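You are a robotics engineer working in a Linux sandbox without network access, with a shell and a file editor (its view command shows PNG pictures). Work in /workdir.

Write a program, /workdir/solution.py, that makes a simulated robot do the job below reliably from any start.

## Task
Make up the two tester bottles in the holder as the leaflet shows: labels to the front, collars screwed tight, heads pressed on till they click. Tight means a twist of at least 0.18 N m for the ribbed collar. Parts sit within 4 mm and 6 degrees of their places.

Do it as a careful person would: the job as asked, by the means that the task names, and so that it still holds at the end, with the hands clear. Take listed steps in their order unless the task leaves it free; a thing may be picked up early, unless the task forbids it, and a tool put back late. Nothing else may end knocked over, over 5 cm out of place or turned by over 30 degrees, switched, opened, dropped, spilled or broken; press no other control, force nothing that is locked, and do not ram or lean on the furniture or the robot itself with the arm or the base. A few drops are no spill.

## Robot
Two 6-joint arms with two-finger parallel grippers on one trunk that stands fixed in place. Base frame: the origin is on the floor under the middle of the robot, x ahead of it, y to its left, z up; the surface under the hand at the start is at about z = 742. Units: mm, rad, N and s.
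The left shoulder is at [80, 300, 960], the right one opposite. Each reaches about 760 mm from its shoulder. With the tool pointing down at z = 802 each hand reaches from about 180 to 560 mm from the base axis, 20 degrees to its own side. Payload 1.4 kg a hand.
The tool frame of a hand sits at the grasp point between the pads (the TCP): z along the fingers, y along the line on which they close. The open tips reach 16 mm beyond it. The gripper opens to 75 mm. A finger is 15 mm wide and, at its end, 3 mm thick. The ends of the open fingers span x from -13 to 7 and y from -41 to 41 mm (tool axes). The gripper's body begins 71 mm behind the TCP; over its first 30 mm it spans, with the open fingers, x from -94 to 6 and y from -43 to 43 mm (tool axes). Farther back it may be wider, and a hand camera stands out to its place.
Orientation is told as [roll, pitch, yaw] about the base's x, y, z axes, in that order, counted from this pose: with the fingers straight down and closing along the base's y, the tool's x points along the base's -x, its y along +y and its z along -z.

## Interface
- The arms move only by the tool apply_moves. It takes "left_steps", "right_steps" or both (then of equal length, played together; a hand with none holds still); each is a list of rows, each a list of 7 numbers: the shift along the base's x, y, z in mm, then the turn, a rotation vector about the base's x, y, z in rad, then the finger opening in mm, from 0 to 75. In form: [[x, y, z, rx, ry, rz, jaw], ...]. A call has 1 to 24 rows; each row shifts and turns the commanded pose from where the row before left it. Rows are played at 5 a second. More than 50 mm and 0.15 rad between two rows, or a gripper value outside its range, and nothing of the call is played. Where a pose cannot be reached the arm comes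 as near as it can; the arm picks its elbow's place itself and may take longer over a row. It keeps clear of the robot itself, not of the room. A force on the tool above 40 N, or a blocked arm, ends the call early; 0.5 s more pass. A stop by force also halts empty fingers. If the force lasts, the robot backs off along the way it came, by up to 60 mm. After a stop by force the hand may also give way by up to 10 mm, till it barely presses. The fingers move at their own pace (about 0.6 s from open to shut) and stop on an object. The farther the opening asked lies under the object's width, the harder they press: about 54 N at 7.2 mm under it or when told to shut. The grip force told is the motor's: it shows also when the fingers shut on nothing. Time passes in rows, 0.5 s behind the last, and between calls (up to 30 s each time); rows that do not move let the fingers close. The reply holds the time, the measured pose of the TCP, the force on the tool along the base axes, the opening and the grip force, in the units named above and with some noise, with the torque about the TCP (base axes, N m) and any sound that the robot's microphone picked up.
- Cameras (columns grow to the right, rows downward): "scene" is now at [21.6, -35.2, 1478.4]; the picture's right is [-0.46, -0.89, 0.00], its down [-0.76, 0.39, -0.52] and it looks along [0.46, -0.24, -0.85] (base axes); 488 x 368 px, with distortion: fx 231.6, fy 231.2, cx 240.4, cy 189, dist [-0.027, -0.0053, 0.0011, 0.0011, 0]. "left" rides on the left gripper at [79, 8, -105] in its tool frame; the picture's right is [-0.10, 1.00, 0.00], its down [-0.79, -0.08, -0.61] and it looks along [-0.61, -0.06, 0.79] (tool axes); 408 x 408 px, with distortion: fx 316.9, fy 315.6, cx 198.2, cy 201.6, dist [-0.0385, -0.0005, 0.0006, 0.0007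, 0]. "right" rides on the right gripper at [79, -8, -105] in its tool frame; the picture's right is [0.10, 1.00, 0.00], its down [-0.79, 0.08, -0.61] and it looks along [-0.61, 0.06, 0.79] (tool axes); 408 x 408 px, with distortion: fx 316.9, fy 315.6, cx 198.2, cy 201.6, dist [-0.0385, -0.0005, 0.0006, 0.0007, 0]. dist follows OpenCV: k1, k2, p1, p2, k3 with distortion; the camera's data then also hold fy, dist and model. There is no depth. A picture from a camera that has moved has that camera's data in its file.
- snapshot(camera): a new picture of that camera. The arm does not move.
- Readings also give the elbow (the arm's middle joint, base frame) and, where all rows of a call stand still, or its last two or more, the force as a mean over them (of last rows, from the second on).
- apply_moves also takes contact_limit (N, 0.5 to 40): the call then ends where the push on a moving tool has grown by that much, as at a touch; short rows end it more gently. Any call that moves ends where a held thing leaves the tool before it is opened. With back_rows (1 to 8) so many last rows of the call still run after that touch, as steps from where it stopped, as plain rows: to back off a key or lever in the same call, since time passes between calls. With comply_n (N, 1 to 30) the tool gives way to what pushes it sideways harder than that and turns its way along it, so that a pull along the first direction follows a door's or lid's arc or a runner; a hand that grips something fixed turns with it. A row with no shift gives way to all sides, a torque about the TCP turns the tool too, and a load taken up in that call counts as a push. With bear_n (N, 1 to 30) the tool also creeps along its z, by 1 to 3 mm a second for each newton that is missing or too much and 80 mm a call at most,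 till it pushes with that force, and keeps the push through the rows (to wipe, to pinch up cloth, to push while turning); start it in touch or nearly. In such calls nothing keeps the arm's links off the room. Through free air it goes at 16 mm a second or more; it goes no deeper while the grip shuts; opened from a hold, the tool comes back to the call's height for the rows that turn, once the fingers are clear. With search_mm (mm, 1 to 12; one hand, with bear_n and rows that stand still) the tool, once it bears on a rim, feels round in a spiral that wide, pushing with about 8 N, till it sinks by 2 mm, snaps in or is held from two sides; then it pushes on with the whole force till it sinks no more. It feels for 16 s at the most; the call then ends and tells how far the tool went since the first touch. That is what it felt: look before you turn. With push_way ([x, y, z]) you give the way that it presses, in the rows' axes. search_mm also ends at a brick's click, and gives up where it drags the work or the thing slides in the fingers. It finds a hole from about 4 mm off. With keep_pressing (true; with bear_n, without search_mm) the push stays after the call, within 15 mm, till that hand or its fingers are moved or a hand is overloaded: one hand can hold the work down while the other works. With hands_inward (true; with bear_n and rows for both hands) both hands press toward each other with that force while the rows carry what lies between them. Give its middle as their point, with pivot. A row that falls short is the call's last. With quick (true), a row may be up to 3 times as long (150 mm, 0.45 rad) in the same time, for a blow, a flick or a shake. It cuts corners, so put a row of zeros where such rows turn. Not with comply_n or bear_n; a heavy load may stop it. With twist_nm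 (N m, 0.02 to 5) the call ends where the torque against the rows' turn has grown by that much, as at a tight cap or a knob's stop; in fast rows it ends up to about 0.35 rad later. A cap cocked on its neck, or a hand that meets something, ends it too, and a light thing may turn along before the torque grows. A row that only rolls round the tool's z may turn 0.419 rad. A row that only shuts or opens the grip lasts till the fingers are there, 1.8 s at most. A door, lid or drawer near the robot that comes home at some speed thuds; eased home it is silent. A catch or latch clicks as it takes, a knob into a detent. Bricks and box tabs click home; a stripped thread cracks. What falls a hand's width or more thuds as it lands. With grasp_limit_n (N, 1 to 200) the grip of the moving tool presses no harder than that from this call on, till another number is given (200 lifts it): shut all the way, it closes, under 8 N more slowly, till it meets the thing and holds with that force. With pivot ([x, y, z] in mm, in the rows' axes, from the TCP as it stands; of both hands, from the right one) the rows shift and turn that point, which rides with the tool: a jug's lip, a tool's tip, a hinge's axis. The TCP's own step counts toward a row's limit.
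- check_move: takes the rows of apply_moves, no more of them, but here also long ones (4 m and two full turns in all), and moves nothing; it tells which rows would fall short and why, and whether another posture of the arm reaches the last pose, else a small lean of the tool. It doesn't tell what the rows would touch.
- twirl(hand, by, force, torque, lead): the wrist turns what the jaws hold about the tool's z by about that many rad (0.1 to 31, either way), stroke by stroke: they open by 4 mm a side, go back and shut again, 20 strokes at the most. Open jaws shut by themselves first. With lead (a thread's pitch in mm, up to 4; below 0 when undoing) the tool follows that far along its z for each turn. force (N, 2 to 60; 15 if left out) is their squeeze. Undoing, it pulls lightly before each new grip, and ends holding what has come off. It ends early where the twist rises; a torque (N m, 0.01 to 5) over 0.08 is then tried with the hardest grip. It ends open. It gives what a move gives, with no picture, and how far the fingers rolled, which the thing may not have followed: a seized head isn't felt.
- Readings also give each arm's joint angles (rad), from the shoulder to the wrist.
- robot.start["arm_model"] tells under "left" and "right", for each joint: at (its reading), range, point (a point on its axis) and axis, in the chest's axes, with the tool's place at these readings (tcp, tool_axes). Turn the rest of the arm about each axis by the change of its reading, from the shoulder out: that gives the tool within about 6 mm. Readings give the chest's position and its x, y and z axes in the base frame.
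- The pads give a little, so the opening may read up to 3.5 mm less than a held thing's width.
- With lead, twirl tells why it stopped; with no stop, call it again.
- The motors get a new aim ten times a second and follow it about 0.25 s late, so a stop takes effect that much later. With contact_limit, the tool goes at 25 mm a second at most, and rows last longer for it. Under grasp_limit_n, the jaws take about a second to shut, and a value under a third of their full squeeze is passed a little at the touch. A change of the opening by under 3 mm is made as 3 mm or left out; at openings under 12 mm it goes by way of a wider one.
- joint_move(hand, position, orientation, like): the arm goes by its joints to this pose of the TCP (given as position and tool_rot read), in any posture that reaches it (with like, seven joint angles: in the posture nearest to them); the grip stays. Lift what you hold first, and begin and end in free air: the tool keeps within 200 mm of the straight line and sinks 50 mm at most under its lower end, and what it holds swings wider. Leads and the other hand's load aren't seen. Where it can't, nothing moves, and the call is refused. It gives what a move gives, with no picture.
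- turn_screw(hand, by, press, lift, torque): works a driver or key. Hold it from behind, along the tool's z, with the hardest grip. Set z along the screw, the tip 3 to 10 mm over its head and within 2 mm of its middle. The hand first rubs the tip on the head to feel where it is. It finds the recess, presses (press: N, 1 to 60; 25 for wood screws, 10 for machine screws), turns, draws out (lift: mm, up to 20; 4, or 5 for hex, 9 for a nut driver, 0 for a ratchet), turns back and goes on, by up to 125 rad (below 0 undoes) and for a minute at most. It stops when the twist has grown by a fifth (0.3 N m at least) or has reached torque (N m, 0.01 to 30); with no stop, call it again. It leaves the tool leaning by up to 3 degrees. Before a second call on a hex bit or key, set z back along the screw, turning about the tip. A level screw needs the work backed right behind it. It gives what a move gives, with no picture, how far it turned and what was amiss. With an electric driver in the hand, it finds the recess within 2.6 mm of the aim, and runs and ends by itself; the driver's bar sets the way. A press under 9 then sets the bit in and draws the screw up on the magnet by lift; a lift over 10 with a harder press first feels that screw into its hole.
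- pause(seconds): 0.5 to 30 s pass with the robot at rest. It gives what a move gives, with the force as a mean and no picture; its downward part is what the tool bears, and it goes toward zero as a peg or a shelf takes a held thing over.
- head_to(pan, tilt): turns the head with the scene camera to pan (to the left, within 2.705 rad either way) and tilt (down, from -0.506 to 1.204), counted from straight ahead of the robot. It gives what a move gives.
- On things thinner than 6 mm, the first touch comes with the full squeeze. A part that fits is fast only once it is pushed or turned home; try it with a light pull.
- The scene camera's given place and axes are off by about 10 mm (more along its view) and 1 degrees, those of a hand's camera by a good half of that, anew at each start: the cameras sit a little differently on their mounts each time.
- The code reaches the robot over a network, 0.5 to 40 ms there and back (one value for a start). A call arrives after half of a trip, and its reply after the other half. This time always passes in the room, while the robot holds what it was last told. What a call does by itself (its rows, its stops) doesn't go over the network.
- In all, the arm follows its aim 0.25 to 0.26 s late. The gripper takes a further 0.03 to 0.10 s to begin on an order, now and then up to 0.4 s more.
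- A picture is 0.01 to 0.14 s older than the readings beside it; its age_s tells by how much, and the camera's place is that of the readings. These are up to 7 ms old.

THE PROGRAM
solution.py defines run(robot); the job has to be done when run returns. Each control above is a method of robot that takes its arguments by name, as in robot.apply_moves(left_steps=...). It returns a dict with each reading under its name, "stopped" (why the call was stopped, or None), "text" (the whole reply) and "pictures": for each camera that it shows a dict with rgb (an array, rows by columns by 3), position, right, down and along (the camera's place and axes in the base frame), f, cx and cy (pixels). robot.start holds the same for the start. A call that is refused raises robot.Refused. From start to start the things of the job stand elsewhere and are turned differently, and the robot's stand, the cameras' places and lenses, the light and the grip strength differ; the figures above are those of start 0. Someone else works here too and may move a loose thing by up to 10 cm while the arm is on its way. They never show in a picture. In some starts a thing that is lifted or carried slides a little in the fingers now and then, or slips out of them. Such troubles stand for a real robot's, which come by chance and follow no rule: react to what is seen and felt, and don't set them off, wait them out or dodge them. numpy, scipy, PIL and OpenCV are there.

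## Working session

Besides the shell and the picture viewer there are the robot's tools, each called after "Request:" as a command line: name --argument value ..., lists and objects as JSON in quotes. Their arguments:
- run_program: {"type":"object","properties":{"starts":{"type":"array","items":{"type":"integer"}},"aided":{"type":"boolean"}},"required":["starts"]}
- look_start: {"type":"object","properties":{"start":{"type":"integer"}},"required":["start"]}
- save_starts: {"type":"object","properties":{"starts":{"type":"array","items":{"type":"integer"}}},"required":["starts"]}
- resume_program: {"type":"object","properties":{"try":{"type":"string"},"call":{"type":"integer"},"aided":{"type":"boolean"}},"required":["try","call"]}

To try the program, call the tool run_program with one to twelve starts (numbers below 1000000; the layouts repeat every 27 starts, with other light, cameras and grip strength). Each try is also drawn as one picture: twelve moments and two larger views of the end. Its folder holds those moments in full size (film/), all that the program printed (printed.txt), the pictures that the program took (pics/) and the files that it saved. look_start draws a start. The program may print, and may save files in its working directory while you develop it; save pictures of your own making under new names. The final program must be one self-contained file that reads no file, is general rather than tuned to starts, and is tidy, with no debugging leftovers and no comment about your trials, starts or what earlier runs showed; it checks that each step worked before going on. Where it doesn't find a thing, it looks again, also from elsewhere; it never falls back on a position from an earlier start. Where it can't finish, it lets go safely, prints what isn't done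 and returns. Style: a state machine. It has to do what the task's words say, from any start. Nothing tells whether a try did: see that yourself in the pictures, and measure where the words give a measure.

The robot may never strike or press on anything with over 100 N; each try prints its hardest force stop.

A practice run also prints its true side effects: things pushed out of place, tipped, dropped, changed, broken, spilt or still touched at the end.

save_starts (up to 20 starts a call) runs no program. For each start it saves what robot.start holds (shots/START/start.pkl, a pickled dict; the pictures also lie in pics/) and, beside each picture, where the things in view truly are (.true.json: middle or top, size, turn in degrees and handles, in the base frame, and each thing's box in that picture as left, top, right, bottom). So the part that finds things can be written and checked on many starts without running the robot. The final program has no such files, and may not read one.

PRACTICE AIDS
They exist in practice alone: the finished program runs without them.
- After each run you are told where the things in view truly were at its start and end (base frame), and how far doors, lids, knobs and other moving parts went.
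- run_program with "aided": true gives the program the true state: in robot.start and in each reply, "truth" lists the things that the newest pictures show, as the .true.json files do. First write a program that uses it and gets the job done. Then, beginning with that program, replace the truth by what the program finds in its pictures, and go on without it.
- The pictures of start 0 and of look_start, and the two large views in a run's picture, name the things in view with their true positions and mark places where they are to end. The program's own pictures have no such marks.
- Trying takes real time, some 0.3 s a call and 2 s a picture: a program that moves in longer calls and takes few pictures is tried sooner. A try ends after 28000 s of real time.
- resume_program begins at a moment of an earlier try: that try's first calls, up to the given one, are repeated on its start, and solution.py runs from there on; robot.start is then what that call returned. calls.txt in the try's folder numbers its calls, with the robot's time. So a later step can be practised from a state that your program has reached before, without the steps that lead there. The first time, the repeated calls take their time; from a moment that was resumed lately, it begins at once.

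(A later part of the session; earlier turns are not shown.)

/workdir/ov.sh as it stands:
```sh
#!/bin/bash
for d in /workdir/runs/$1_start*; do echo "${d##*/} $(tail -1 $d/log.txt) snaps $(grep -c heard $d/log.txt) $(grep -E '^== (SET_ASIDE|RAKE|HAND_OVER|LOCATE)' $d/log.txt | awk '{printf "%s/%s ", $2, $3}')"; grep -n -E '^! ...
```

```bash
cd /workdir && ls && wc -l src/*.py && cat mk.sh && ls runs | tail -15
```

```text
dev
ed.py
lg.sh
mk.sh
ov.sh
pics
runs
shots
solution.py
src
src_v1
src_v2
src_v3
src_v4
src_v5
src_v6
start0
tab.py
   182 src/a_geometry.py
   260 src/b_shapes.py
   142 src/c_vision.py
   395 src/d_world.py
   157 src/e_finder.py
   393 src/f_planner.py
   152 src/g_hands.py
   110 src/h_eyes.py
   513 src/j_job.py
  2304 total
#!/bin/bash
# mk.sh [extra python lines | file]
cd /workdir; { for f in src/[a-y]_*.py; do cat $f; echo; done; cat dev/z_dev.py; for a in "$@"; do if [ -f "$a" ]; then cat "$a"; else echo "$a"; fi; done; } > solution.py; python3 -c "import solution"
040_start7116
040_start8117
041_start7116
042_start9118
042_start9119
042_start9120
042_start9121
042_start9122
042_start9123
042_start9124
042_start9125
042_start9126
042_start9127
042_start9128
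042_start9129
```

```bash
cd /workdir && ./ov.sh 042 2>&1 | cut -c1-220 | head -60
```

```text
042_start9118 end calls701 pics259 cpu136 snaps 2 SET_ASIDE/step8 LOCATE/step8 LOCATE/step9 SET_ASIDE/step9 
    722:== PRESS step8 head call549 cpu75 | 725:!! Trouble its nozzle points another way than it seemed
    823:== PICK step9 head call618 cpu99 | 830:!! Trouble it is not where it was
042_start9119 end calls663 pics228 cpu83 snaps 2 
042_start9120 end calls1053 pics400 cpu559 snaps 2 SET_ASIDE/step1 LOCATE/step7 RAKE/step7 LOCATE/step7 RAKE/step7 LOCATE/step7 RAKE/step7 LOCATE/step7 RAKE/step7 LOCATE/step7 RAKE/step7 LOCATE/step7 
    151:== CARRY step1 pink bottle call98 cpu26 | 161:!! Trouble it has turned in the fingers
    622:== PICK step7 collar call457 cpu64 | 627:!! Trouble it is not where it was
042_start9121 end calls583 pics205 cpu87 snaps 2 SET_ASIDE/step1 
042_start9122 end calls537 pics202 cpu79 snaps 2 
042_start9123 end calls579 pics222 cpu82 snaps 2 
042_start9124 end calls647 pics226 cpu79 snaps 2 
042_start9125 end calls617 pics239 cpu97 snaps 2 SET_ASIDE/step9 
042_start9126 end calls605 pics221 cpu82 snaps 2 
042_start9127 end calls583 pics202 cpu75 snaps 2 
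042_start9128 end calls612 pics226 cpu102 snaps 2 SET_ASIDE/step9 SET_ASIDE/step9 
042_start9129 end calls553 pics208 cpu76 snaps 2 
```

```bash
cd /workdir && cat src/j_job.py
```

```text
# ------------------------------------------------------------------------------------------ job

BOTTLE_HOLDS = (Hold(height=147, width=23.4, force=25, pad=(-2, 0, 4)),)
RING_HOLDS = (Hold(height=10.5, width=36.5, force=12, pad=(0, 0, 9)),)
PUMP_HOLDS = (Hold(height=166, width=11.4, force=20, pad=(-1, 0, 6)),
              Hold(height=128, width=13.6, force=20, pad=(0, 0, 11), spare=True),
              *(Hold(height=height, width=5.1, force=20, pad=(0, 0, 12), spare=True) for height in (95, 55, 15)))
COLLAR_HOLDS = (Hold(height=13, width=32, force=20, pad=(-1, 0, 7)),
                Hold(height=10, width=32, force=20, pad=(0, 0, 10.5), spare=True))
HEAD_HOLDS = (Hold(height=16, width=24, force=30, pad=(-1, 0, 6), azimuths=(-20, -10, 0, 10, 20, 160, 170, 180, 190, 200)),
              Hold(height=14.5, width=24, force=20, pad=(0, 0, 12), azimuths=(-130, -50, 0, 50, 130, 180), spare=True),
              Hold(height=3, width=16.6, force=20, pad=(0, 0, 11), spare=True))
PUMP_SEAT = NECK_TOP - FLANGE
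RACK_PLACES = shift([(RACK_X, y, RACK_TOP - FLANGE) for y in (RACK_HOLE_Y, -RACK_HOLE_Y)])
THREAD_LENGTH, THREAD_PITCH = 6.0, 3.0
FIRM_GRIP, HARDEST_PRESS, EMPTY_GAP = 45, 31, 2
SCREWING, PROVING = (29, 0.45), (11, 0.38)  # the pace of a stroke and the twist that ends it
PROOFS = 5  # how often in a row a collar has to withstand the twist
GIVE, SKID = 5 * DEG, 15 * DEG  # how far the hand turns on a tight collar: as its pads give, and if they skid on the ribs
SNAP_TURN = 2 * DEG  # how far a head turns clockwise as it goes home
SETBACKS_PER_STEP, PICKS_PER_STEP = 8, 16


def leaflet(world):
    """The steps in the leaflet's order, the green bottle's part before the pink one's."""
    steps = [Step(bottle, BOTTLE_HOLDS, world.holder, shift((POCKET_X, y, PLATE_TOP)), (POCKET_TOP - PLATE_TOP,))
             for bottle, y in zip(world.bottles, (POCKET_Y, -POCKET_Y))]
    for parts, holds, seat, gates, proud in ((world.rings, RING_HOLDS, SHOULDER_TOP, (NECK_TOP - SHOULDER_TOP,), 0),
                                             (world.pumps, PUMP_HOLDS, PUMP_SEAT, (FLANGE + 2, 36), 0),
                                             (world.collars, COLLAR_HOLDS, NECK_TOP - 15, (53, 35, 25, 16), THREAD_LENGTH),
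                                             (world.heads, HEAD_HOLDS, PUMP_SEAT + STEM_STEP, (STEM_TOP - STEM_STEP,), 0)):
        steps += [Step(part, holds, bottle, shift(seat * Z), gates, proud) for part, bottle in zip(parts, world.bottles)]
    return steps


class State(Enum):
    SURVEY = auto()
    INSPECT = auto()
    CHOOSE = auto()
    LOCATE = auto()
    PICK = auto()
    RAKE = auto()
    HAND_OVER = auto()
    SET_ASIDE = auto()
    CARRY = auto()
    INSERT = auto()
    PRESS = auto()
    RELEASE = auto()
    CHECK = auto()
    TIGHTEN = auto()
    RECOVER = auto()
    FINISH = auto()
    DONE = auto()


class Job:
    """The state machine. Each state is a method that gives the next state, or raises Trouble."""

    def __init__(self, robot):
        self.robot, self.world = robot, World(robot.start)
        self.planner = Planner(self.world)
        self.hands = {arm: Hand(robot, self.planner, arm) for arm in self.world.arms.values()}
        self.eyes = Eyes(robot, self.planner, self.hands)
        self.steps = leaflet(self.world)
        self.step, self.transfer = self.steps[0], None
        self.state = self.fallback = State.SURVEY

    @property
    def hand(self):
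        return self.hands[self.transfer.arm]

    @property
    def helper(self):
        return self.hands[self.world.other(self.transfer.arm)]

    def run(self):
        while self.state is not State.DONE:
            self.advance()

    def advance(self):
        try:
            self.state = getattr(self, self.state.name.lower())()
        except (Trouble, self.robot.Refused) as trouble:
            print(f"{self.step}: {trouble}")
            self.step.setbacks += 1
            self.state = State.RECOVER if self.step.setbacks <= SETBACKS_PER_STEP else State.FINISH

    def survey(self):
        """Clears the view and finds the large things with the head's camera, or else with the raised hands."""
        world, (left, right) = self.world, self.hands.values()
        for hand in (left, right):
            hand.swing()
            self.eyes.set_camera(hand.arm)
        wanted = [world.holder, world.pump_board, *world.bottles, world.bottle_board]
        for thing in wanted:
            world.lose(thing)
        for hand, angle in ((None, 0), (None, 25), (None, -25), (left, -20), (right, -20), (None, 10), (None, -10)):
            if hand:
                hand.swing(angle * DEG)
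                self.eyes.look(hand.arm.name)
            else:
                self.robot.head_to(pan=angle * DEG, tilt=1.0)
                self.eyes.look("scene")
            if all(thing.known or self.eyes.find(thing, origin(world.holder.pose) if world.holder.known else BENCH_MIDDLE, 480)
                   for thing in wanted):
                for bottle in world.bottles:
                    self.eyes.find(bottle, origin(bottle.pose), 50)
                self.fallback = State.INSPECT
                return State.INSPECT
            if hand:
                hand.swing()
        raise Trouble(f"the {next(thing.name for thing in wanted if not thing.known)} is not to be seen")

    def inspect(self):
        """Looks at the work with each hand, which finds the small parts and the arm's own errors."""
        world = self.world
        for arm, board, parts in ((world.arms["left"], world.bottle_board, world.rings),
                                  (world.arms["right"], world.pump_board, world.collars + world.heads)):
            middle = carry(world.holder.pose, 30 * Z)
            for part in parts:
                world.lose(part, board.pose)
            self.hands[world.other(arm)].park()
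            self.eyes.go_and_look(arm, middle, distance=400, behind=[world.holder])
            for aside in (-25 * DEG, 25 * DEG):
                spot = carry(board.pose, 60 * Z)
                matches = self.eyes.go_and_look(arm, spot, arm.bearing(spot) + aside, 300)
                for part in parts:
                    if not part.known or matches[part].due > 30 and matches[part].share < 0.65:
                        self.eyes.find(part, spot, 220)
            if board is world.pump_board:
                for pump, place in zip(world.pumps, board.pose @ RACK_PLACES):
                    world.put(pump, place, spread((1, 1, 0), (1.5, 1.5, 0.3)), board, frame=place @ shift(FLANGE * Z))
                self.eyes.go_and_look(arm, carry(board.pose, (RACK_X, 0, RACK_TOP)), distance=260, dip=20 * DEG, behind=[board])
            for aside in (-30 * DEG, 30 * DEG):
                self.eyes.go_and_look(arm, middle, arm.bearing(middle) + aside, 240, behind=[world.holder])
            self.hands[arm].park()
        self.fallback = State.CHOOSE
        return State.CHOOSE

    def choose(self):
        """Takes the first step that is not done, after a glance whether the large things still stand where they did."""
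        step = next((step for step in self.steps if not step.done), None)
        if step is None:
            return State.FINISH
        self.step = step
        self.eyes.glance("scene")
        if step.placed:
            return State.TIGHTEN
        if not step.part.known:
            return State.LOCATE
        if not step.part.hand:
            return State.PICK
        if self.transfer.stop is None:
            return State.CARRY
        return State.HAND_OVER if self.transfer.sequel else State.SET_ASIDE

    def views_of(self, point, dip, behind=()):
        """Brings one hand's camera after the other to see a point."""
        for arm in sorted(self.hands, key=lambda arm: -arm.side * point[1]):
            self.hands[self.world.other(arm)].park()
            azimuth = arm.bearing(point) + self.world.random.normal(0, 0.15 * self.step.setbacks)
            if self.eyes.go_and_look(arm, point, azimuth, 260, dip, behind):
                yield arm

    def locate(self):
        """Searches for the part: in the seat or the rack that it may have dropped into, then on the bench, from
        the place where it was last seen outward."""
        world, step, part = self.world, self.step, self.step.part
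        last = carry(part.pose, part.shape.middle) * (X + Y) + origin(world.table.pose) * Z
        nests = [(step.base, step.seat @ shift(step.proud * Z), State.CHECK)]
        nests += [(world.pump_board, place, State.PICK) for pump, place in zip(world.pumps, RACK_PLACES) if pump is part]
        for base, place, onward in nests:
            pinch = place @ shift(step.hold.height * Z)
            if np.linalg.norm((origin(base.pose @ pinch) - last)[:2]) < 70:
                for _ in self.views_of(origin(base.pose @ pinch), 25 * DEG, [base, *world.stack_on(base)]):
                    if self.eyes.confirm(part, base.pose @ place, base.pose @ pinch, base):
                        return onward
        for spot in self.search_spots(last):
            for arm in self.views_of(spot + 55 * Z, 55 * DEG):
                if any(self.eyes.examine(arm, part, hint) for hint in self.eyes.hints(part, spot, 250)):
                    return State.PICK
        raise Trouble("it is nowhere to be seen")

    def search_spots(self, last):
        """Where to look: at the last place, where the head's camera makes the part out, and round about."""
        yield last
        for hand in self.hands.values():
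            hand.park()
        self.eyes.look("scene")
        yield from self.eyes.hints(self.step.part, last, 450)
        yield from last + 170 * compass(6)

    def pick(self):
        """Grips the part and lifts it free."""
        self.step.picks += 1
        if self.step.picks > PICKS_PER_STEP:
            raise Trouble("no grip on it has served")
        if not self.plan_transfer():
            return State.RAKE
        self.helper.park()
        self.grasp(self.transfer)
        self.hand.move(shift(self.planner.lift_height(self.step.part) * Z) @ self.hand.arm.pose)
        return State.CHOOSE

    def grasp(self, transfer):
        """Goes up to the part under the hand's camera and shuts the fingers on it."""
        world, part = self.world, self.step.part
        hand, arm, hold, grip = self.hands[transfer.arm], transfer.arm, transfer.hold, transfer.grip
        hand.open(min(hand.opening, hold.opening))
        hand.travel(backed_off(part.pose @ grip))
        hand.open(hold.opening)
        world.loosen(part, spread((0, 0, 3), (2, 2, 0)), shift(origin(part.pose @ grip)))
        self.expect(self.eyes.glance(arm.name)[part].good)
        self.check_nozzle()
        hand.move(backed_off(part.pose @ grip, 18))
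        self.expect(not self.eyes.look(arm.name)[part].bad)
        hand.settle(part.pose @ grip, 0.8)
        self.expect(not self.eyes.look(arm.name)[part].bad)
        hand.shut(hold.force)
        if not -5 < arm.gap - hold.width < 2 or arm.gap < EMPTY_GAP:
            raise Trouble("the fingers missed it")
        self.transfer = transfer
        self.take_up()

    def plan_transfer(self):
        """Finds a grip, if need be with a narrow opening or a spare hold. Of two parts that are alike,
        the other may go first."""
        step = self.step
        alike = [each for each in self.steps if each.part.shape is step.part.shape and each.part.known and not each.placed]
        for spares, slack, each in itertools.product((False, True), (16, 8), alike):
            self.transfer = cheapest(self.planner.transfer(replace(step, part=each.part), replace(hold, slack=slack))
                                     for hold in step.holds if (hold.spare or each.toppled) == spares)
            if self.transfer:
                step.part, each.part = each.part, step.part
                return True
        return False

    def rake(self):
        """Draws a part that can't be gripped where it is into the open with the shut fingers."""
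        part, stroke = self.step.part, self.planner.rake(self.step)
        if not stroke:
            self.world.lose(part)
            raise Trouble("it can't be got at")
        arm, (outside, *tools), run = stroke
        hand, ways = self.hands[arm], shift(-origin(part.pose)) @ tools
        self.hands[self.world.other(arm)].park()
        hand.open(0.0)
        hand.travel(outside)
        for way in ways:
            self.eyes.look(arm.name)
            hand.move(shift(origin(part.pose)) @ way, 6)
        hand.move(outside)
        self.world.lose(part, shift(run) @ part.pose)
        return State.LOCATE

    def expect(self, seen):
        """A part that is not seen at its place is given up for lost, unless a hand holds it."""
        if not seen:
            if not self.step.part.hand:
                self.world.lose(self.step.part)
            raise Trouble("it is not where it was")

    def check_nozzle(self):
        if self.step.part in self.world.heads and not self.eyes.heading_holds(self.step.part):
            raise Trouble("its nozzle points another way than it seemed")

    def take_up(self):
        """Enters the part as held: the fingers have brought its axis into their middle plane."""
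        part, arm = self.step.part, self.transfer.arm
        across, pinch = arm.pose[:3, 1], carry(part.pose, self.transfer.hold.height * Z)
        centred = aligned(part.pose, z_axis(part.pose) - across * (across @ z_axis(part.pose)), pinch)
        centred = shift(across * (across @ (origin(arm.pose) - pinch))) @ centred
        self.world.put(part, centred, spread(3, (1.5, 0.7, 1.5)), beside=arm, hand=arm, frame=arm.pose)

    def tool_for(self, goal):
        """The tool pose that brings the held part to a goal; a round part keeps its heading."""
        part = self.step.part
        if part.shape.round:
            goal = pose(aligned(part.pose, z_axis(goal))[:3, :3], origin(goal))
        return goal @ inverse(part.local)

    def watch(self, sway=0.0):
        """Looks with both hands how the held part sits in the fingers and over its base, which a touch may sway."""
        world, part, base, tool = self.world, self.step.part, self.step.base, self.hand.arm.pose
        if base in world.bottles:
            world.jostle(world.stack_on(base), spread((0.5, 0.5, 0.3), (0.3, 0.3, 0)), base.pose)
            world.tie(base, world.holder, aligned(base.pose, z_axis(world.holder.pose)), spread((sway + 0.1, sway + 0.1, 90), 100))
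        self.world.loosen(part, spread(0.7, 0.4), tool)
        return [self.eyes.track(part, hand.arm.name, spread((2, 6, 2), (3, 1, 3)), tool) for hand in (self.hand, self.helper)]

    def bring_helper(self, points, behind):
        """Has the free hand look at the held part from the side."""
        arm = self.transfer.arm
        facing = np.arctan2(-arm.pose[0, 1], arm.pose[1, 1])
        return self.eyes.go_and_look(self.helper.arm, points, facing + arm.side * 85 * DEG, 220, 20 * DEG, behind)

    def hand_over(self):
        """Holds a part that was picked up the wrong way round out to the other hand."""
        part, giver, hold = self.step.part, self.hand, self.transfer.hold
        self.helper.park()
        giver.travel(self.transfer.stop @ self.transfer.grip)
        self.world.loosen(part, spread((2, 6, 2), (2, 0.5, 2)), giver.arm.pose)
        self.bring_helper(carry(part.pose, self.step.hold.height * Z), [part])
        if not any(match.good for match in self.watch()):
            raise Trouble("it can't be made out in the fingers")
        picks = [[0 if arm is giver.arm else np.inf] for arm in self.hands]
        meeting = self.planner.handover(self.step, hold, inverse(part.local)[None], np.array(picks))
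        if meeting is None:
            return State.SET_ASIDE
        self.helper.park()
        giver.travel(meeting.stop @ meeting.grip)
        self.grasp(meeting.sequel)
        giver.open(hold.opening)
        giver.withdraw()
        return State.CHOOSE

    def set_aside(self):
        """Puts the part down on the table, to take it again with another grip."""
        part, hand, stop = self.step.part, self.hand, self.transfer.stop
        if stop is None or self.transfer.sequel:
            stop = self.planner.nearest_stop(part, self.transfer.hold)
        self.helper.park()
        hand.travel(shift(30 * Z) @ stop @ inverse(part.local))
        self.bring_helper(carry(part.pose, part.shape.middle), [part])
        self.watch()
        hand.move(self.tool_for(shift(6 * Z) @ stop), 6)
        self.watch()
        hand.move(self.tool_for(stop), 3)
        self.let_go()
        self.world.set_down(part, stop, 3)
        hand.withdraw()
        if not self.eyes.look(hand.arm.name)[part].good or self.step.setbacks > 1:
            self.world.lose(part)
        return State.CHOOSE

    def let_go(self):
        part, hand = self.step.part, self.hand
        self.world.put(part, part.pose, spread(2, 2), beside=part, frame=hand.arm.pose)
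        hand.open(self.transfer.hold.opening)

    def carry(self):
        """Brings the part over its seat."""
        step, hand, arm = self.step, self.hand, self.transfer.arm
        part, rise = step.part, step.entry + self.planner.HOVER
        tools = step.goal @ turn(Z, np.arange(0, 360, 5) * DEG if part.shape.round else np.zeros(1)) @ inverse(part.local)
        stack = self.world.stack_on(step.base)
        cost = self.planner.handling_cost(arm, tools, rise, self.transfer.hold, stack + [part])
        if not np.isfinite(cost.min()):
            return State.SET_ASIDE
        self.helper.park()
        hand.travel(shift(rise * Z) @ tools[cost.argmin()])
        self.world.jostle(stack, (1 + step.setbacks) * spread((0, 0, 1), (1, 1, 0)), step.base.pose)
        self.world.loosen(part, spread((1, 3, 1), (1.5, 0.3, 1.5)), arm.pose)
        if self.bring_helper(carry(step.goal, np.outer(step.entry + np.array([-10, 0, 15]), Z)), stack + [part])[step.base].bad:
            raise Trouble(f"the {step.base.name} is not where it was")
        if not any(match.good for match in self.watch()):
            raise Trouble("it can't be made out in the fingers")
        if np.linalg.norm(step_between(arm.pose, self.tool_for(step.goal))[:3]) > 14 * DEG:
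            raise Trouble("it has turned in the fingers")
        return State.PRESS if part in self.world.heads else State.INSERT

    def line_up(self, above):
        """Steers the held part by sight to a pose in the frame of its seat."""
        for _ in range(4):
            self.hand.settle(self.tool_for(self.step.goal @ above), 0.7)
            self.watch()
            if np.linalg.norm((origin(self.step.offset) - origin(above))[:2]) < 1:
                break

    def insert(self):
        """Lowers the part through each narrow place; where it catches, it is lifted and tried a little aside."""
        step, hand = self.step, self.hand
        for gate in step.gates:
            for tries, aside in enumerate([0 * Z, 0 * Z, *1.3 * compass(4)]):
                if tries or gate == step.entry or np.linalg.norm(origin(step.offset) - (gate + 4) * Z) > 1.5:
                    self.line_up(shift((gate + 4) * Z + aside))
                hand.move(self.tool_for(step.goal @ shift((gate - 6) * Z + aside)), 5)
                self.watch(sway=2)
                if origin(step.offset)[2] < gate - 2:
                    break
            else:
                raise Trouble("it catches on the way to its seat")
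        hand.move(self.tool_for(step.goal @ shift((step.proud + 0.3) * Z)), 5)
        return State.RELEASE

    def press(self):
        """Presses the head on until it clicks. It can't be turned after that, so its nozzle is checked first."""
        step, hand, ahead = self.step, self.hand, turn(Z, SNAP_TURN)
        hand.shut(FIRM_GRIP)
        self.eyes.look(hand.arm.name)
        self.check_nozzle()
        self.line_up(ahead @ shift((step.entry + 3) * Z))
        hand.move(self.tool_for(step.goal @ ahead @ shift((step.entry - 2) * Z)), 3)
        home = self.tool_for(step.goal @ ahead)
        step.done = hand.press(home, HARDEST_PRESS)
        hand.move(home)
        return State.RELEASE

    def release(self):
        self.world.jostle(self.world.stack_on(self.step.base), spread((0, 0, 0.5), (0.7, 0.7, 0)), self.step.base.pose)
        self.let_go()
        self.hand.withdraw()
        return State.CHECK

    def check(self):
        """Sees whether the part stays at its seat; the head's camera has the best view of a label."""
        step, world = self.step, self.world
        if step.part in world.bottles:
            self.eyes.look("scene")
        pinch = step.part.pose @ shift(step.hold.height * Z)
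        matches = [self.eyes.track(step.part, arm.name, spread(5, 4), pinch)
                   for arm in sorted(self.hands, key=lambda arm: -np.linalg.norm(origin(arm.pose) - origin(pinch)))]
        seen = any(match.good for match in matches)
        self.expect(seen or step.done)
        if not seen or not step.sits(step.proud):
            raise Trouble("it does not sit right")
        if step.part in world.heads and not step.done and origin(step.offset)[2] > 1.2:
            raise Trouble("it did not click")
        world.tie(step.part, step.base, self.levelled(step.proud), spread((0.3, 0.3, 30), (3, 3, 0.4)))
        step.placed, step.done = True, not step.proud
        return State.CHOOSE

    def levelled(self, height):
        """The part's pose at a height over its seat, turned as it is now."""
        goal = self.step.goal
        return pose(aligned(self.step.part.pose, z_axis(goal))[:3, :3], carry(goal, height * Z))

    def tighten(self):
        """Takes the collar with a grip that has room to turn, and screws it tight."""
        step, world = self.step, self.world
        arm, tools = self.planner.stroke(step)
        hand, grips = self.hands[arm], inverse(step.goal) @ tools
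        self.transfer = Transfer(arm, step.hold, grips[0])
        self.helper.park()
        hand.open(min(hand.opening, step.hold.opening))
        hand.travel(backed_off(shift(step.proud * Z) @ tools[0]))
        hand.open(step.hold.opening)
        world.jostle(world.stack_on(step.base), step.setbacks * spread(0.5, (1, 1, 0)), step.base.pose)
        step.placed = not self.eyes.track(step.part, arm.name, spread(1, (1, 1, step.proud)), step.goal).bad
        self.expect(step.placed)
        proud = np.clip(origin(step.offset)[2], 0, step.proud)
        hand.move(shift(proud * Z) @ step.goal @ grips[0])
        self.eyes.look(arm.name)
        tight = self.screw(grips, proud)
        hand.withdraw()
        world.jostle(world.stack_on(step.base), spread((0.1, 0.1, 2), (1.5, 1.5, 0)), step.base.pose)
        for each in self.steps:
            if each.base is step.base and each.placed:
                play = 1.2 if each.part in world.rings else 0.4
                world.put(each.part, each.goal, spread((0.2, 0.2, 0), (play, play, 2 if each is step else 0.3)), step.base,
                          frame=step.goal)
        if not self.eyes.look(arm.name)[step.part].good or not step.sits() or not tight:
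            raise Trouble("it did not go down tight")
        step.done = True
        return State.CHOOSE

    def screw(self, grips, proud):
        """Turns the collar stroke by stroke until it keeps withstanding the twist from a new grip, so that letting
        go does not loosen it; tells whether it came to that."""
        step, hand, arm = self.step, self.hand, self.hand.arm
        swept = np.abs(np.unwrap(heading(grips)) - heading(grips[0]))
        withstood, resisted = 0, False
        for _ in range(int(6 * np.pi / swept[-1]) + 6 * PROOFS):
            heights = np.maximum(proud - swept / (2 * np.pi) * THREAD_PITCH, 0)
            hand.shut(FIRM_GRIP)
            start = arm.pose
            resisted = hand.twist(shift(np.outer(heights - 0.7 * (proud > 0), Z)) @ step.goal @ grips, *(PROVING if resisted else SCREWING))
            turned = -heading(arm.pose @ inverse(start))
            withstood = withstood + 1 if resisted and turned < SKID else 0
            proud = 0.0 if resisted else heights[-1]
            self.world.put(step.part, self.levelled(proud), spread(0, 0), beside=step.part)
            hand.open(step.hold.opening)
            if withstood >= (PROOFS if turned < GIVE else 2 * PROOFS):
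                return True
            hand.follow(arm.solve(shift(proud * Z) @ step.goal @ grips[swept <= max(turned, 0)][::-1]), 45)
        return False

    def recover(self):
        """Gets the hands clear after a setback, and notes a part that has left the fingers. A head that is on its
        stem is never pulled at; any other part that keeps giving trouble is taken anew."""
        step = self.step
        hands = sorted(self.hands.values(), key=lambda hand: hand.load is not None)
        for hand in hands:
            hand.keep_still()
            if hand.load and hand.arm.gap < EMPTY_GAP:
                self.world.lose(hand.load)
            if hand.load in self.world.heads and step.is_in():
                return State.RELEASE
            hand.get_clear()
        if step.part.hand and step.setbacks % 2 == 0:
            return State.SET_ASIDE
        for hand in hands:
            hand.park()
        return self.fallback

    def finish(self):
        """Puts down what is still held, draws the hands clear and tells what is not done."""
        for means in (self.release,) if self.step.is_in() else (self.set_aside, self.release):
            with contextlib.suppress(Trouble, self.robot.Refused):
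                if self.step.part.hand:
                    means()
        for hand in self.hands.values():
            with contextlib.suppress(Trouble, self.robot.Refused):
                hand.get_clear()
                hand.park()
        undone = [str(step) for step in self.steps if not (step.placed and step.done)]
        print("Not done: " + "; ".join(undone) if undone else "Both testers are made up.")
        return State.DONE


def run(robot):
    Job(robot).run()
```

```bash
cd /workdir && sed -n 620,900p runs/042_start9120/printed.txt | cut -c1-200 | grep -v '^ *go ' | head -150
```

```text
(no output)
```

```bash
cd /workdir && cat lg.sh; ls runs/042_start9120 | head; ./lg.sh 042_9120 'PICK step7' 'CARRY step7' | cut -c1-200 | head -90
```

```text
#!/bin/bash
# lg.sh RUN from to [calls]: log section, pictures reduced to the working part
python3 - "$@" <<'P'
import sys,re,glob
r=sys.argv[1];d=sorted(glob.glob(f'/workdir/runs/{r}*' if '_' not in r else f'/workdir/runs/{r.split("_")[0]}_start{r.split("_")[1]}'))[0]
N=['grbo','pibo','grri','piri','pu0','pu1','co0','co1','he0','he1'];on=False;i=-1
for l in open(d+'/log.txt'):
    m=re.match(r'== \w+ step(-?\d+)',l)
    if m: i=int(m[1])
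    if on and re.search(sys.argv[3],l): break
    on=on or re.search(sys.argv[2],l)
    if not on: continue
    k=l[:7]
    if l.startswith('  p') and k==globals().get('last'): continue
    last=k
    if l.startswith('   ') and len(sys.argv)<5 and not l.startswith('    ^'): continue
    if l.startswith('  p') and i>=0: l=re.sub(r' (ho|bobo|pubo|grbo|pibo|grri|piri|pu\d|co\d|he\d)(\d+:\d+)',lambda m:m[0] if m[1] in(N[i],N[i%2] if i>1 else 'ho',N[4+i%2] if i>5 else '') else '',l)
    print(re.sub(r'\[ ','[',re.sub(r'(?<=\S) +',' ',l.rstrip()))[:330])
P
calls.txt
film
film.png
log.txt
pics
printed.txt
solution.py
st
== PICK step7 collar call457 cpu64
  p174 l co1137:33 T[-39.3 46.5 -5.2] T[-1.7 14.3 -5. ]
  find co1 False [432.8 -64.5 747.8] h-88 t0 ([472.0, -111.0, 763.0], -87.0, 0)
!! Trouble it is not where it was
== RECOVER step7 collar call459 cpu66
== CHOOSE step7 collar call463 cpu67
  p175 s pibo57:77 pu127:86
== LOCATE step7 collar call464 cpu67
  p176 r pibo4:51
  hints [525. -120.3 757.6] ([503.0, -137.0, 763.0], -88.0, 0)
  p177 r
  p178 r pibo45:82
  p179 r pibo3:72
  find co1 False [432.8 -64.5 747.8] h-88 t0 ([503.0, -137.0, 763.0], -88.0, 0)
  p180 l pibo80:95
  hints [531.4 -139.8 757.8] ([503.0, -137.0, 763.0], -88.0, 0)
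  p181 l
  p182 l
  p183 l
  find co1 False [432.8 -64.5 747.8] h-88 t0 ([503.0, -137.0, 763.0], -88.0, 0)
  p184 s pibo57:77 pu127:89
  hints [502.2 -123.2 763.4] [394.9 14.9 767.4] ([503.0, -137.0, 763.0], -88.0, 0)
  p185 r pibo29:83
  hints [503. -124. 763.5] ([503.0, -137.0, 763.0], -88.0, 0)
  p186 r
  p187 r pibo39:92
  p188 r
  find co1 True [500.3 -122.4 756.5] h70 t30 ([503.0, -137.0, 763.0], -88.0, 0)
== PICK step7 collar call492 cpu99
== RAKE step7 collar call492 cpu100
  p189 r pibo5:27 co162:80 T[4.3 15.4 0.8] T[-1.9 13.8 -5.2]
  p190 r pibo1:19 co1108:44 T[4.4 15.4 0.9] T[-1.9 13.8 -5.2]
  p191 r co1145:38 T[4.4 15.4 0.9] T[-1.9 13.8 -5.2]
  p192 r co1135:33 T[4.4 15.4 0.9] T[-1.9 13.8 -5.1]
== LOCATE step7 collar call503 cpu105
  p193 r pibo3:32
  hints [518.7 -118. 757.5] ([503.0, -137.0, 763.0], -88.0, 0)
  p194 r
  p195 r
  p196 r pibo23:91
  find co1 False [434.8 -103.8 755.2] h71 t30 ([503.0, -137.0, 763.0], -88.0, 0)
  p197 l pibo44:79
  hints [518.4 -131.1 757.3] [392.4 17.8 767.4] ([503.0, -137.0, 763.0], -88.0, 0)
  p198 l pibo220:80 pu197:66
  p199 l
  p200 l
  find co1 False [434.8 -103.8 755.2] h71 t30 ([503.0, -137.0, 763.0], -88.0, 0)
  p201 l pibo151:99
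  p202 l pibo233:97
  p203 l pibo123:98
  find co1 False [434.8 -103.8 755.2] h71 t30 ([503.0, -137.0, 763.0], -88.0, 0)
  p204 s pibo57:77 pu127:90
  hints [514.8 -124.7 757.4] [394.2 15.4 767.4] ([503.0, -137.0, 763.0], -88.0, 0)
  p205 r
  hints [502.2 -124.2 763.4] ([503.0, -137.0, 763.0], -88.0, 0)
  p206 r
  p207 r pibo42:90
  p208 r
  find co1 True [510.1 -121.8 773.4] h37 t150 ([503.0, -137.0, 763.0], -88.0, 0)
== PICK step7 collar call537 cpu145
== RAKE step7 collar call537 cpu146
  p209 r pibo4:29 co158:72 T[2.9 14.7 1.4] T[-1.8 13.8 -5.1]
  p210 r pibo1:13 co1115:51 T[2.9 14.7 1.4] T[-1.8 13.8 -5.2]
  p211 r co1161:30 T[2.9 14.7 1.4] T[-1.8 13.8 -5.1]
  p212 r co1117:49 T[2.9 14.7 1.4] T[-1.8 13.8 -5.1]
== LOCATE step7 collar call548 cpu161
  p213 r pibo25:85
  hints [526. -115.5 757.5] ([503.0, -137.0, 763.0], -88.0, 0)
  p214 r
  p215 r pibo27:88
  p216 r pibo16:93
  find co1 False [443.2 -103.8 773. ] h37 t150 ([503.0, -137.0, 763.0], -88.0, 0)
  p217 l pibo55:99
  hints [391.3 38.2 767.5] [523.9 -136.4 757.5] ([503.0, -137.0, 763.0], -88.0, 0)
  p218 l pibo150:86
  p219 l pibo187:95
  p220 l pibo158:100
  find co1 False [443.2 -103.8 773. ] h37 t150 ([503.0, -137.0, 763.0], -88.0, 0)
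  p221 l
  p222 l
  p223 l
  find co1 False [443.2 -103.8 773. ] h37 t150 ([503.0, -137.0, 763.0], -88.0, 0)
  p224 s pibo57:77 pu127:91
  hints [513.5 -124.1 757.2] [390.9 32.7 767.2] ([503.0, -137.0, 763.0], -88.0, 0)
  p225 r pibo2:44
  hints [516.8 -120.3 757.1] ([503.0, -137.0, 763.0], -88.0, 0)
  p226 r pibo1:49
  p227 r
  p228 r pibo5:84
  find co1 False [443.2 -103.8 773. ] h37 t150 ([503.0, -137.0, 763.0], -88.0, 0)
```

```bash
cd /workdir && ./lg.sh 042_9120 'PICK step7' 'CARRY step7' | cut -c1-160 | grep -E 'find|==|!!' | tail -40; ls runs/042_start9120/pics | sed -n 345,362p
```

```text
== RAKE step7 collar call537 cpu146
== LOCATE step7 collar call548 cpu161
  find co1 False [443.2 -103.8 773. ] h37 t150 ([503.0, -137.0, 763.0], -88.0, 0)
  find co1 False [443.2 -103.8 773. ] h37 t150 ([503.0, -137.0, 763.0], -88.0, 0)
  find co1 False [443.2 -103.8 773. ] h37 t150 ([503.0, -137.0, 763.0], -88.0, 0)
  find co1 False [443.2 -103.8 773. ] h37 t150 ([503.0, -137.0, 763.0], -88.0, 0)
  find co1 False [443.2 -103.8 773. ] h37 t150 ([503.0, -137.0, 763.0], -88.0, 0)
  find co1 False [443.2 -103.8 773. ] h37 t150 ([503.0, -137.0, 763.0], -88.0, 0)
  find co1 False [443.2 -103.8 773. ] h37 t150 ([503.0, -137.0, 763.0], -88.0, 0)
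  find co1 False [443.2 -103.8 773. ] h37 t150 ([503.0, -137.0, 763.0], -88.0, 0)
  find co1 False [443.2 -103.8 773. ] h37 t150 ([503.0, -137.0, 763.0], -88.0, 0)
  find co1 False [443.2 -103.8 773. ] h37 t150 ([503.0, -137.0, 763.0], -88.0, 0)
  find co1 True [521. -128.5 765.5] h137 t145 ([503.0, -137.0, 763.0], -88.0, 0)
== PICK step7 collar call645 cpu288
== RAKE step7 collar call645 cpu289
== LOCATE step7 collar call657 cpu300
  find co1 False [467.8 -114.3 765.4] h137 t145 ([498.0, -135.0, 763.0], -89.0, 0)
  find co1 False [467.8 -114.3 765.4] h137 t145 ([498.0, -135.0, 763.0], -89.0, 0)
  find co1 False [467.8 -114.3 765.4] h137 t145 ([498.0, -135.0, 763.0], -89.0, 0)
  find co1 True [503. -120.3 773.4] h167 t151 ([498.0, -135.0, 763.0], -89.0, 0)
== PICK step7 collar call691 cpu345
== RAKE step7 collar call691 cpu346
== LOCATE step7 collar call702 cpu363
  find co1 False [450.9 -106.2 770.2] h167 t151 ([498.0, -135.0, 763.0], -89.0, 0)
  find co1 False [450.9 -106.2 770.2] h167 t151 ([498.0, -135.0, 763.0], -89.0, 0)
  find co1 False [450.9 -106.2 770.2] h167 t151 ([498.0, -135.0, 763.0], -89.0, 0)
  find co1 False [450.9 -106.2 770.2] h167 t151 ([498.0, -135.0, 763.0], -89.0, 0)
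  find co1 False [450.9 -106.2 770.2] h167 t151 ([498.0, -135.0, 763.0], -89.0, 0)
  find co1 False [450.9 -106.2 770.2] h167 t151 ([498.0, -135.0, 763.0], -89.0, 0)
  find co1 False [450.9 -106.2 770.2] h167 t151 ([498.0, -135.0, 763.0], -89.0, 0)
  find co1 False [450.9 -106.2 770.2] h167 t151 ([498.0, -135.0, 763.0], -89.0, 0)
  find co1 False [450.9 -106.2 770.2] h167 t151 ([498.0, -135.0, 763.0], -89.0, 0)
  find co1 False [450.9 -106.2 770.2] h167 t151 ([498.0, -135.0, 763.0], -89.0, 0)
  find co1 True [499.9 -120.8 743.9] h154 t0 ([498.0, -135.0, 763.0], -89.0, 0)
== PICK step7 collar call796 cpu494
== RAKE step7 collar call796 cpu495
== LOCATE step7 collar call809 cpu516
  find co1 True [436.9 -117.5 743.8] h-179 t0 ([435.0, -132.0, 763.0], -90.0, 0)
== PICK step7 collar call819 cpu529
== CHOOSE step7 collar call832 cpu530
343_right.json
343_right.png
344_left.json
344_left.png
346_right.json
346_right.png
347_left.json
347_left.png
349_right.json
349_right.png
350_left.json
350_left.png
354_left.json
354_left.png
355_right.json
355_right.png
356_scene.json
356_scene.png
```

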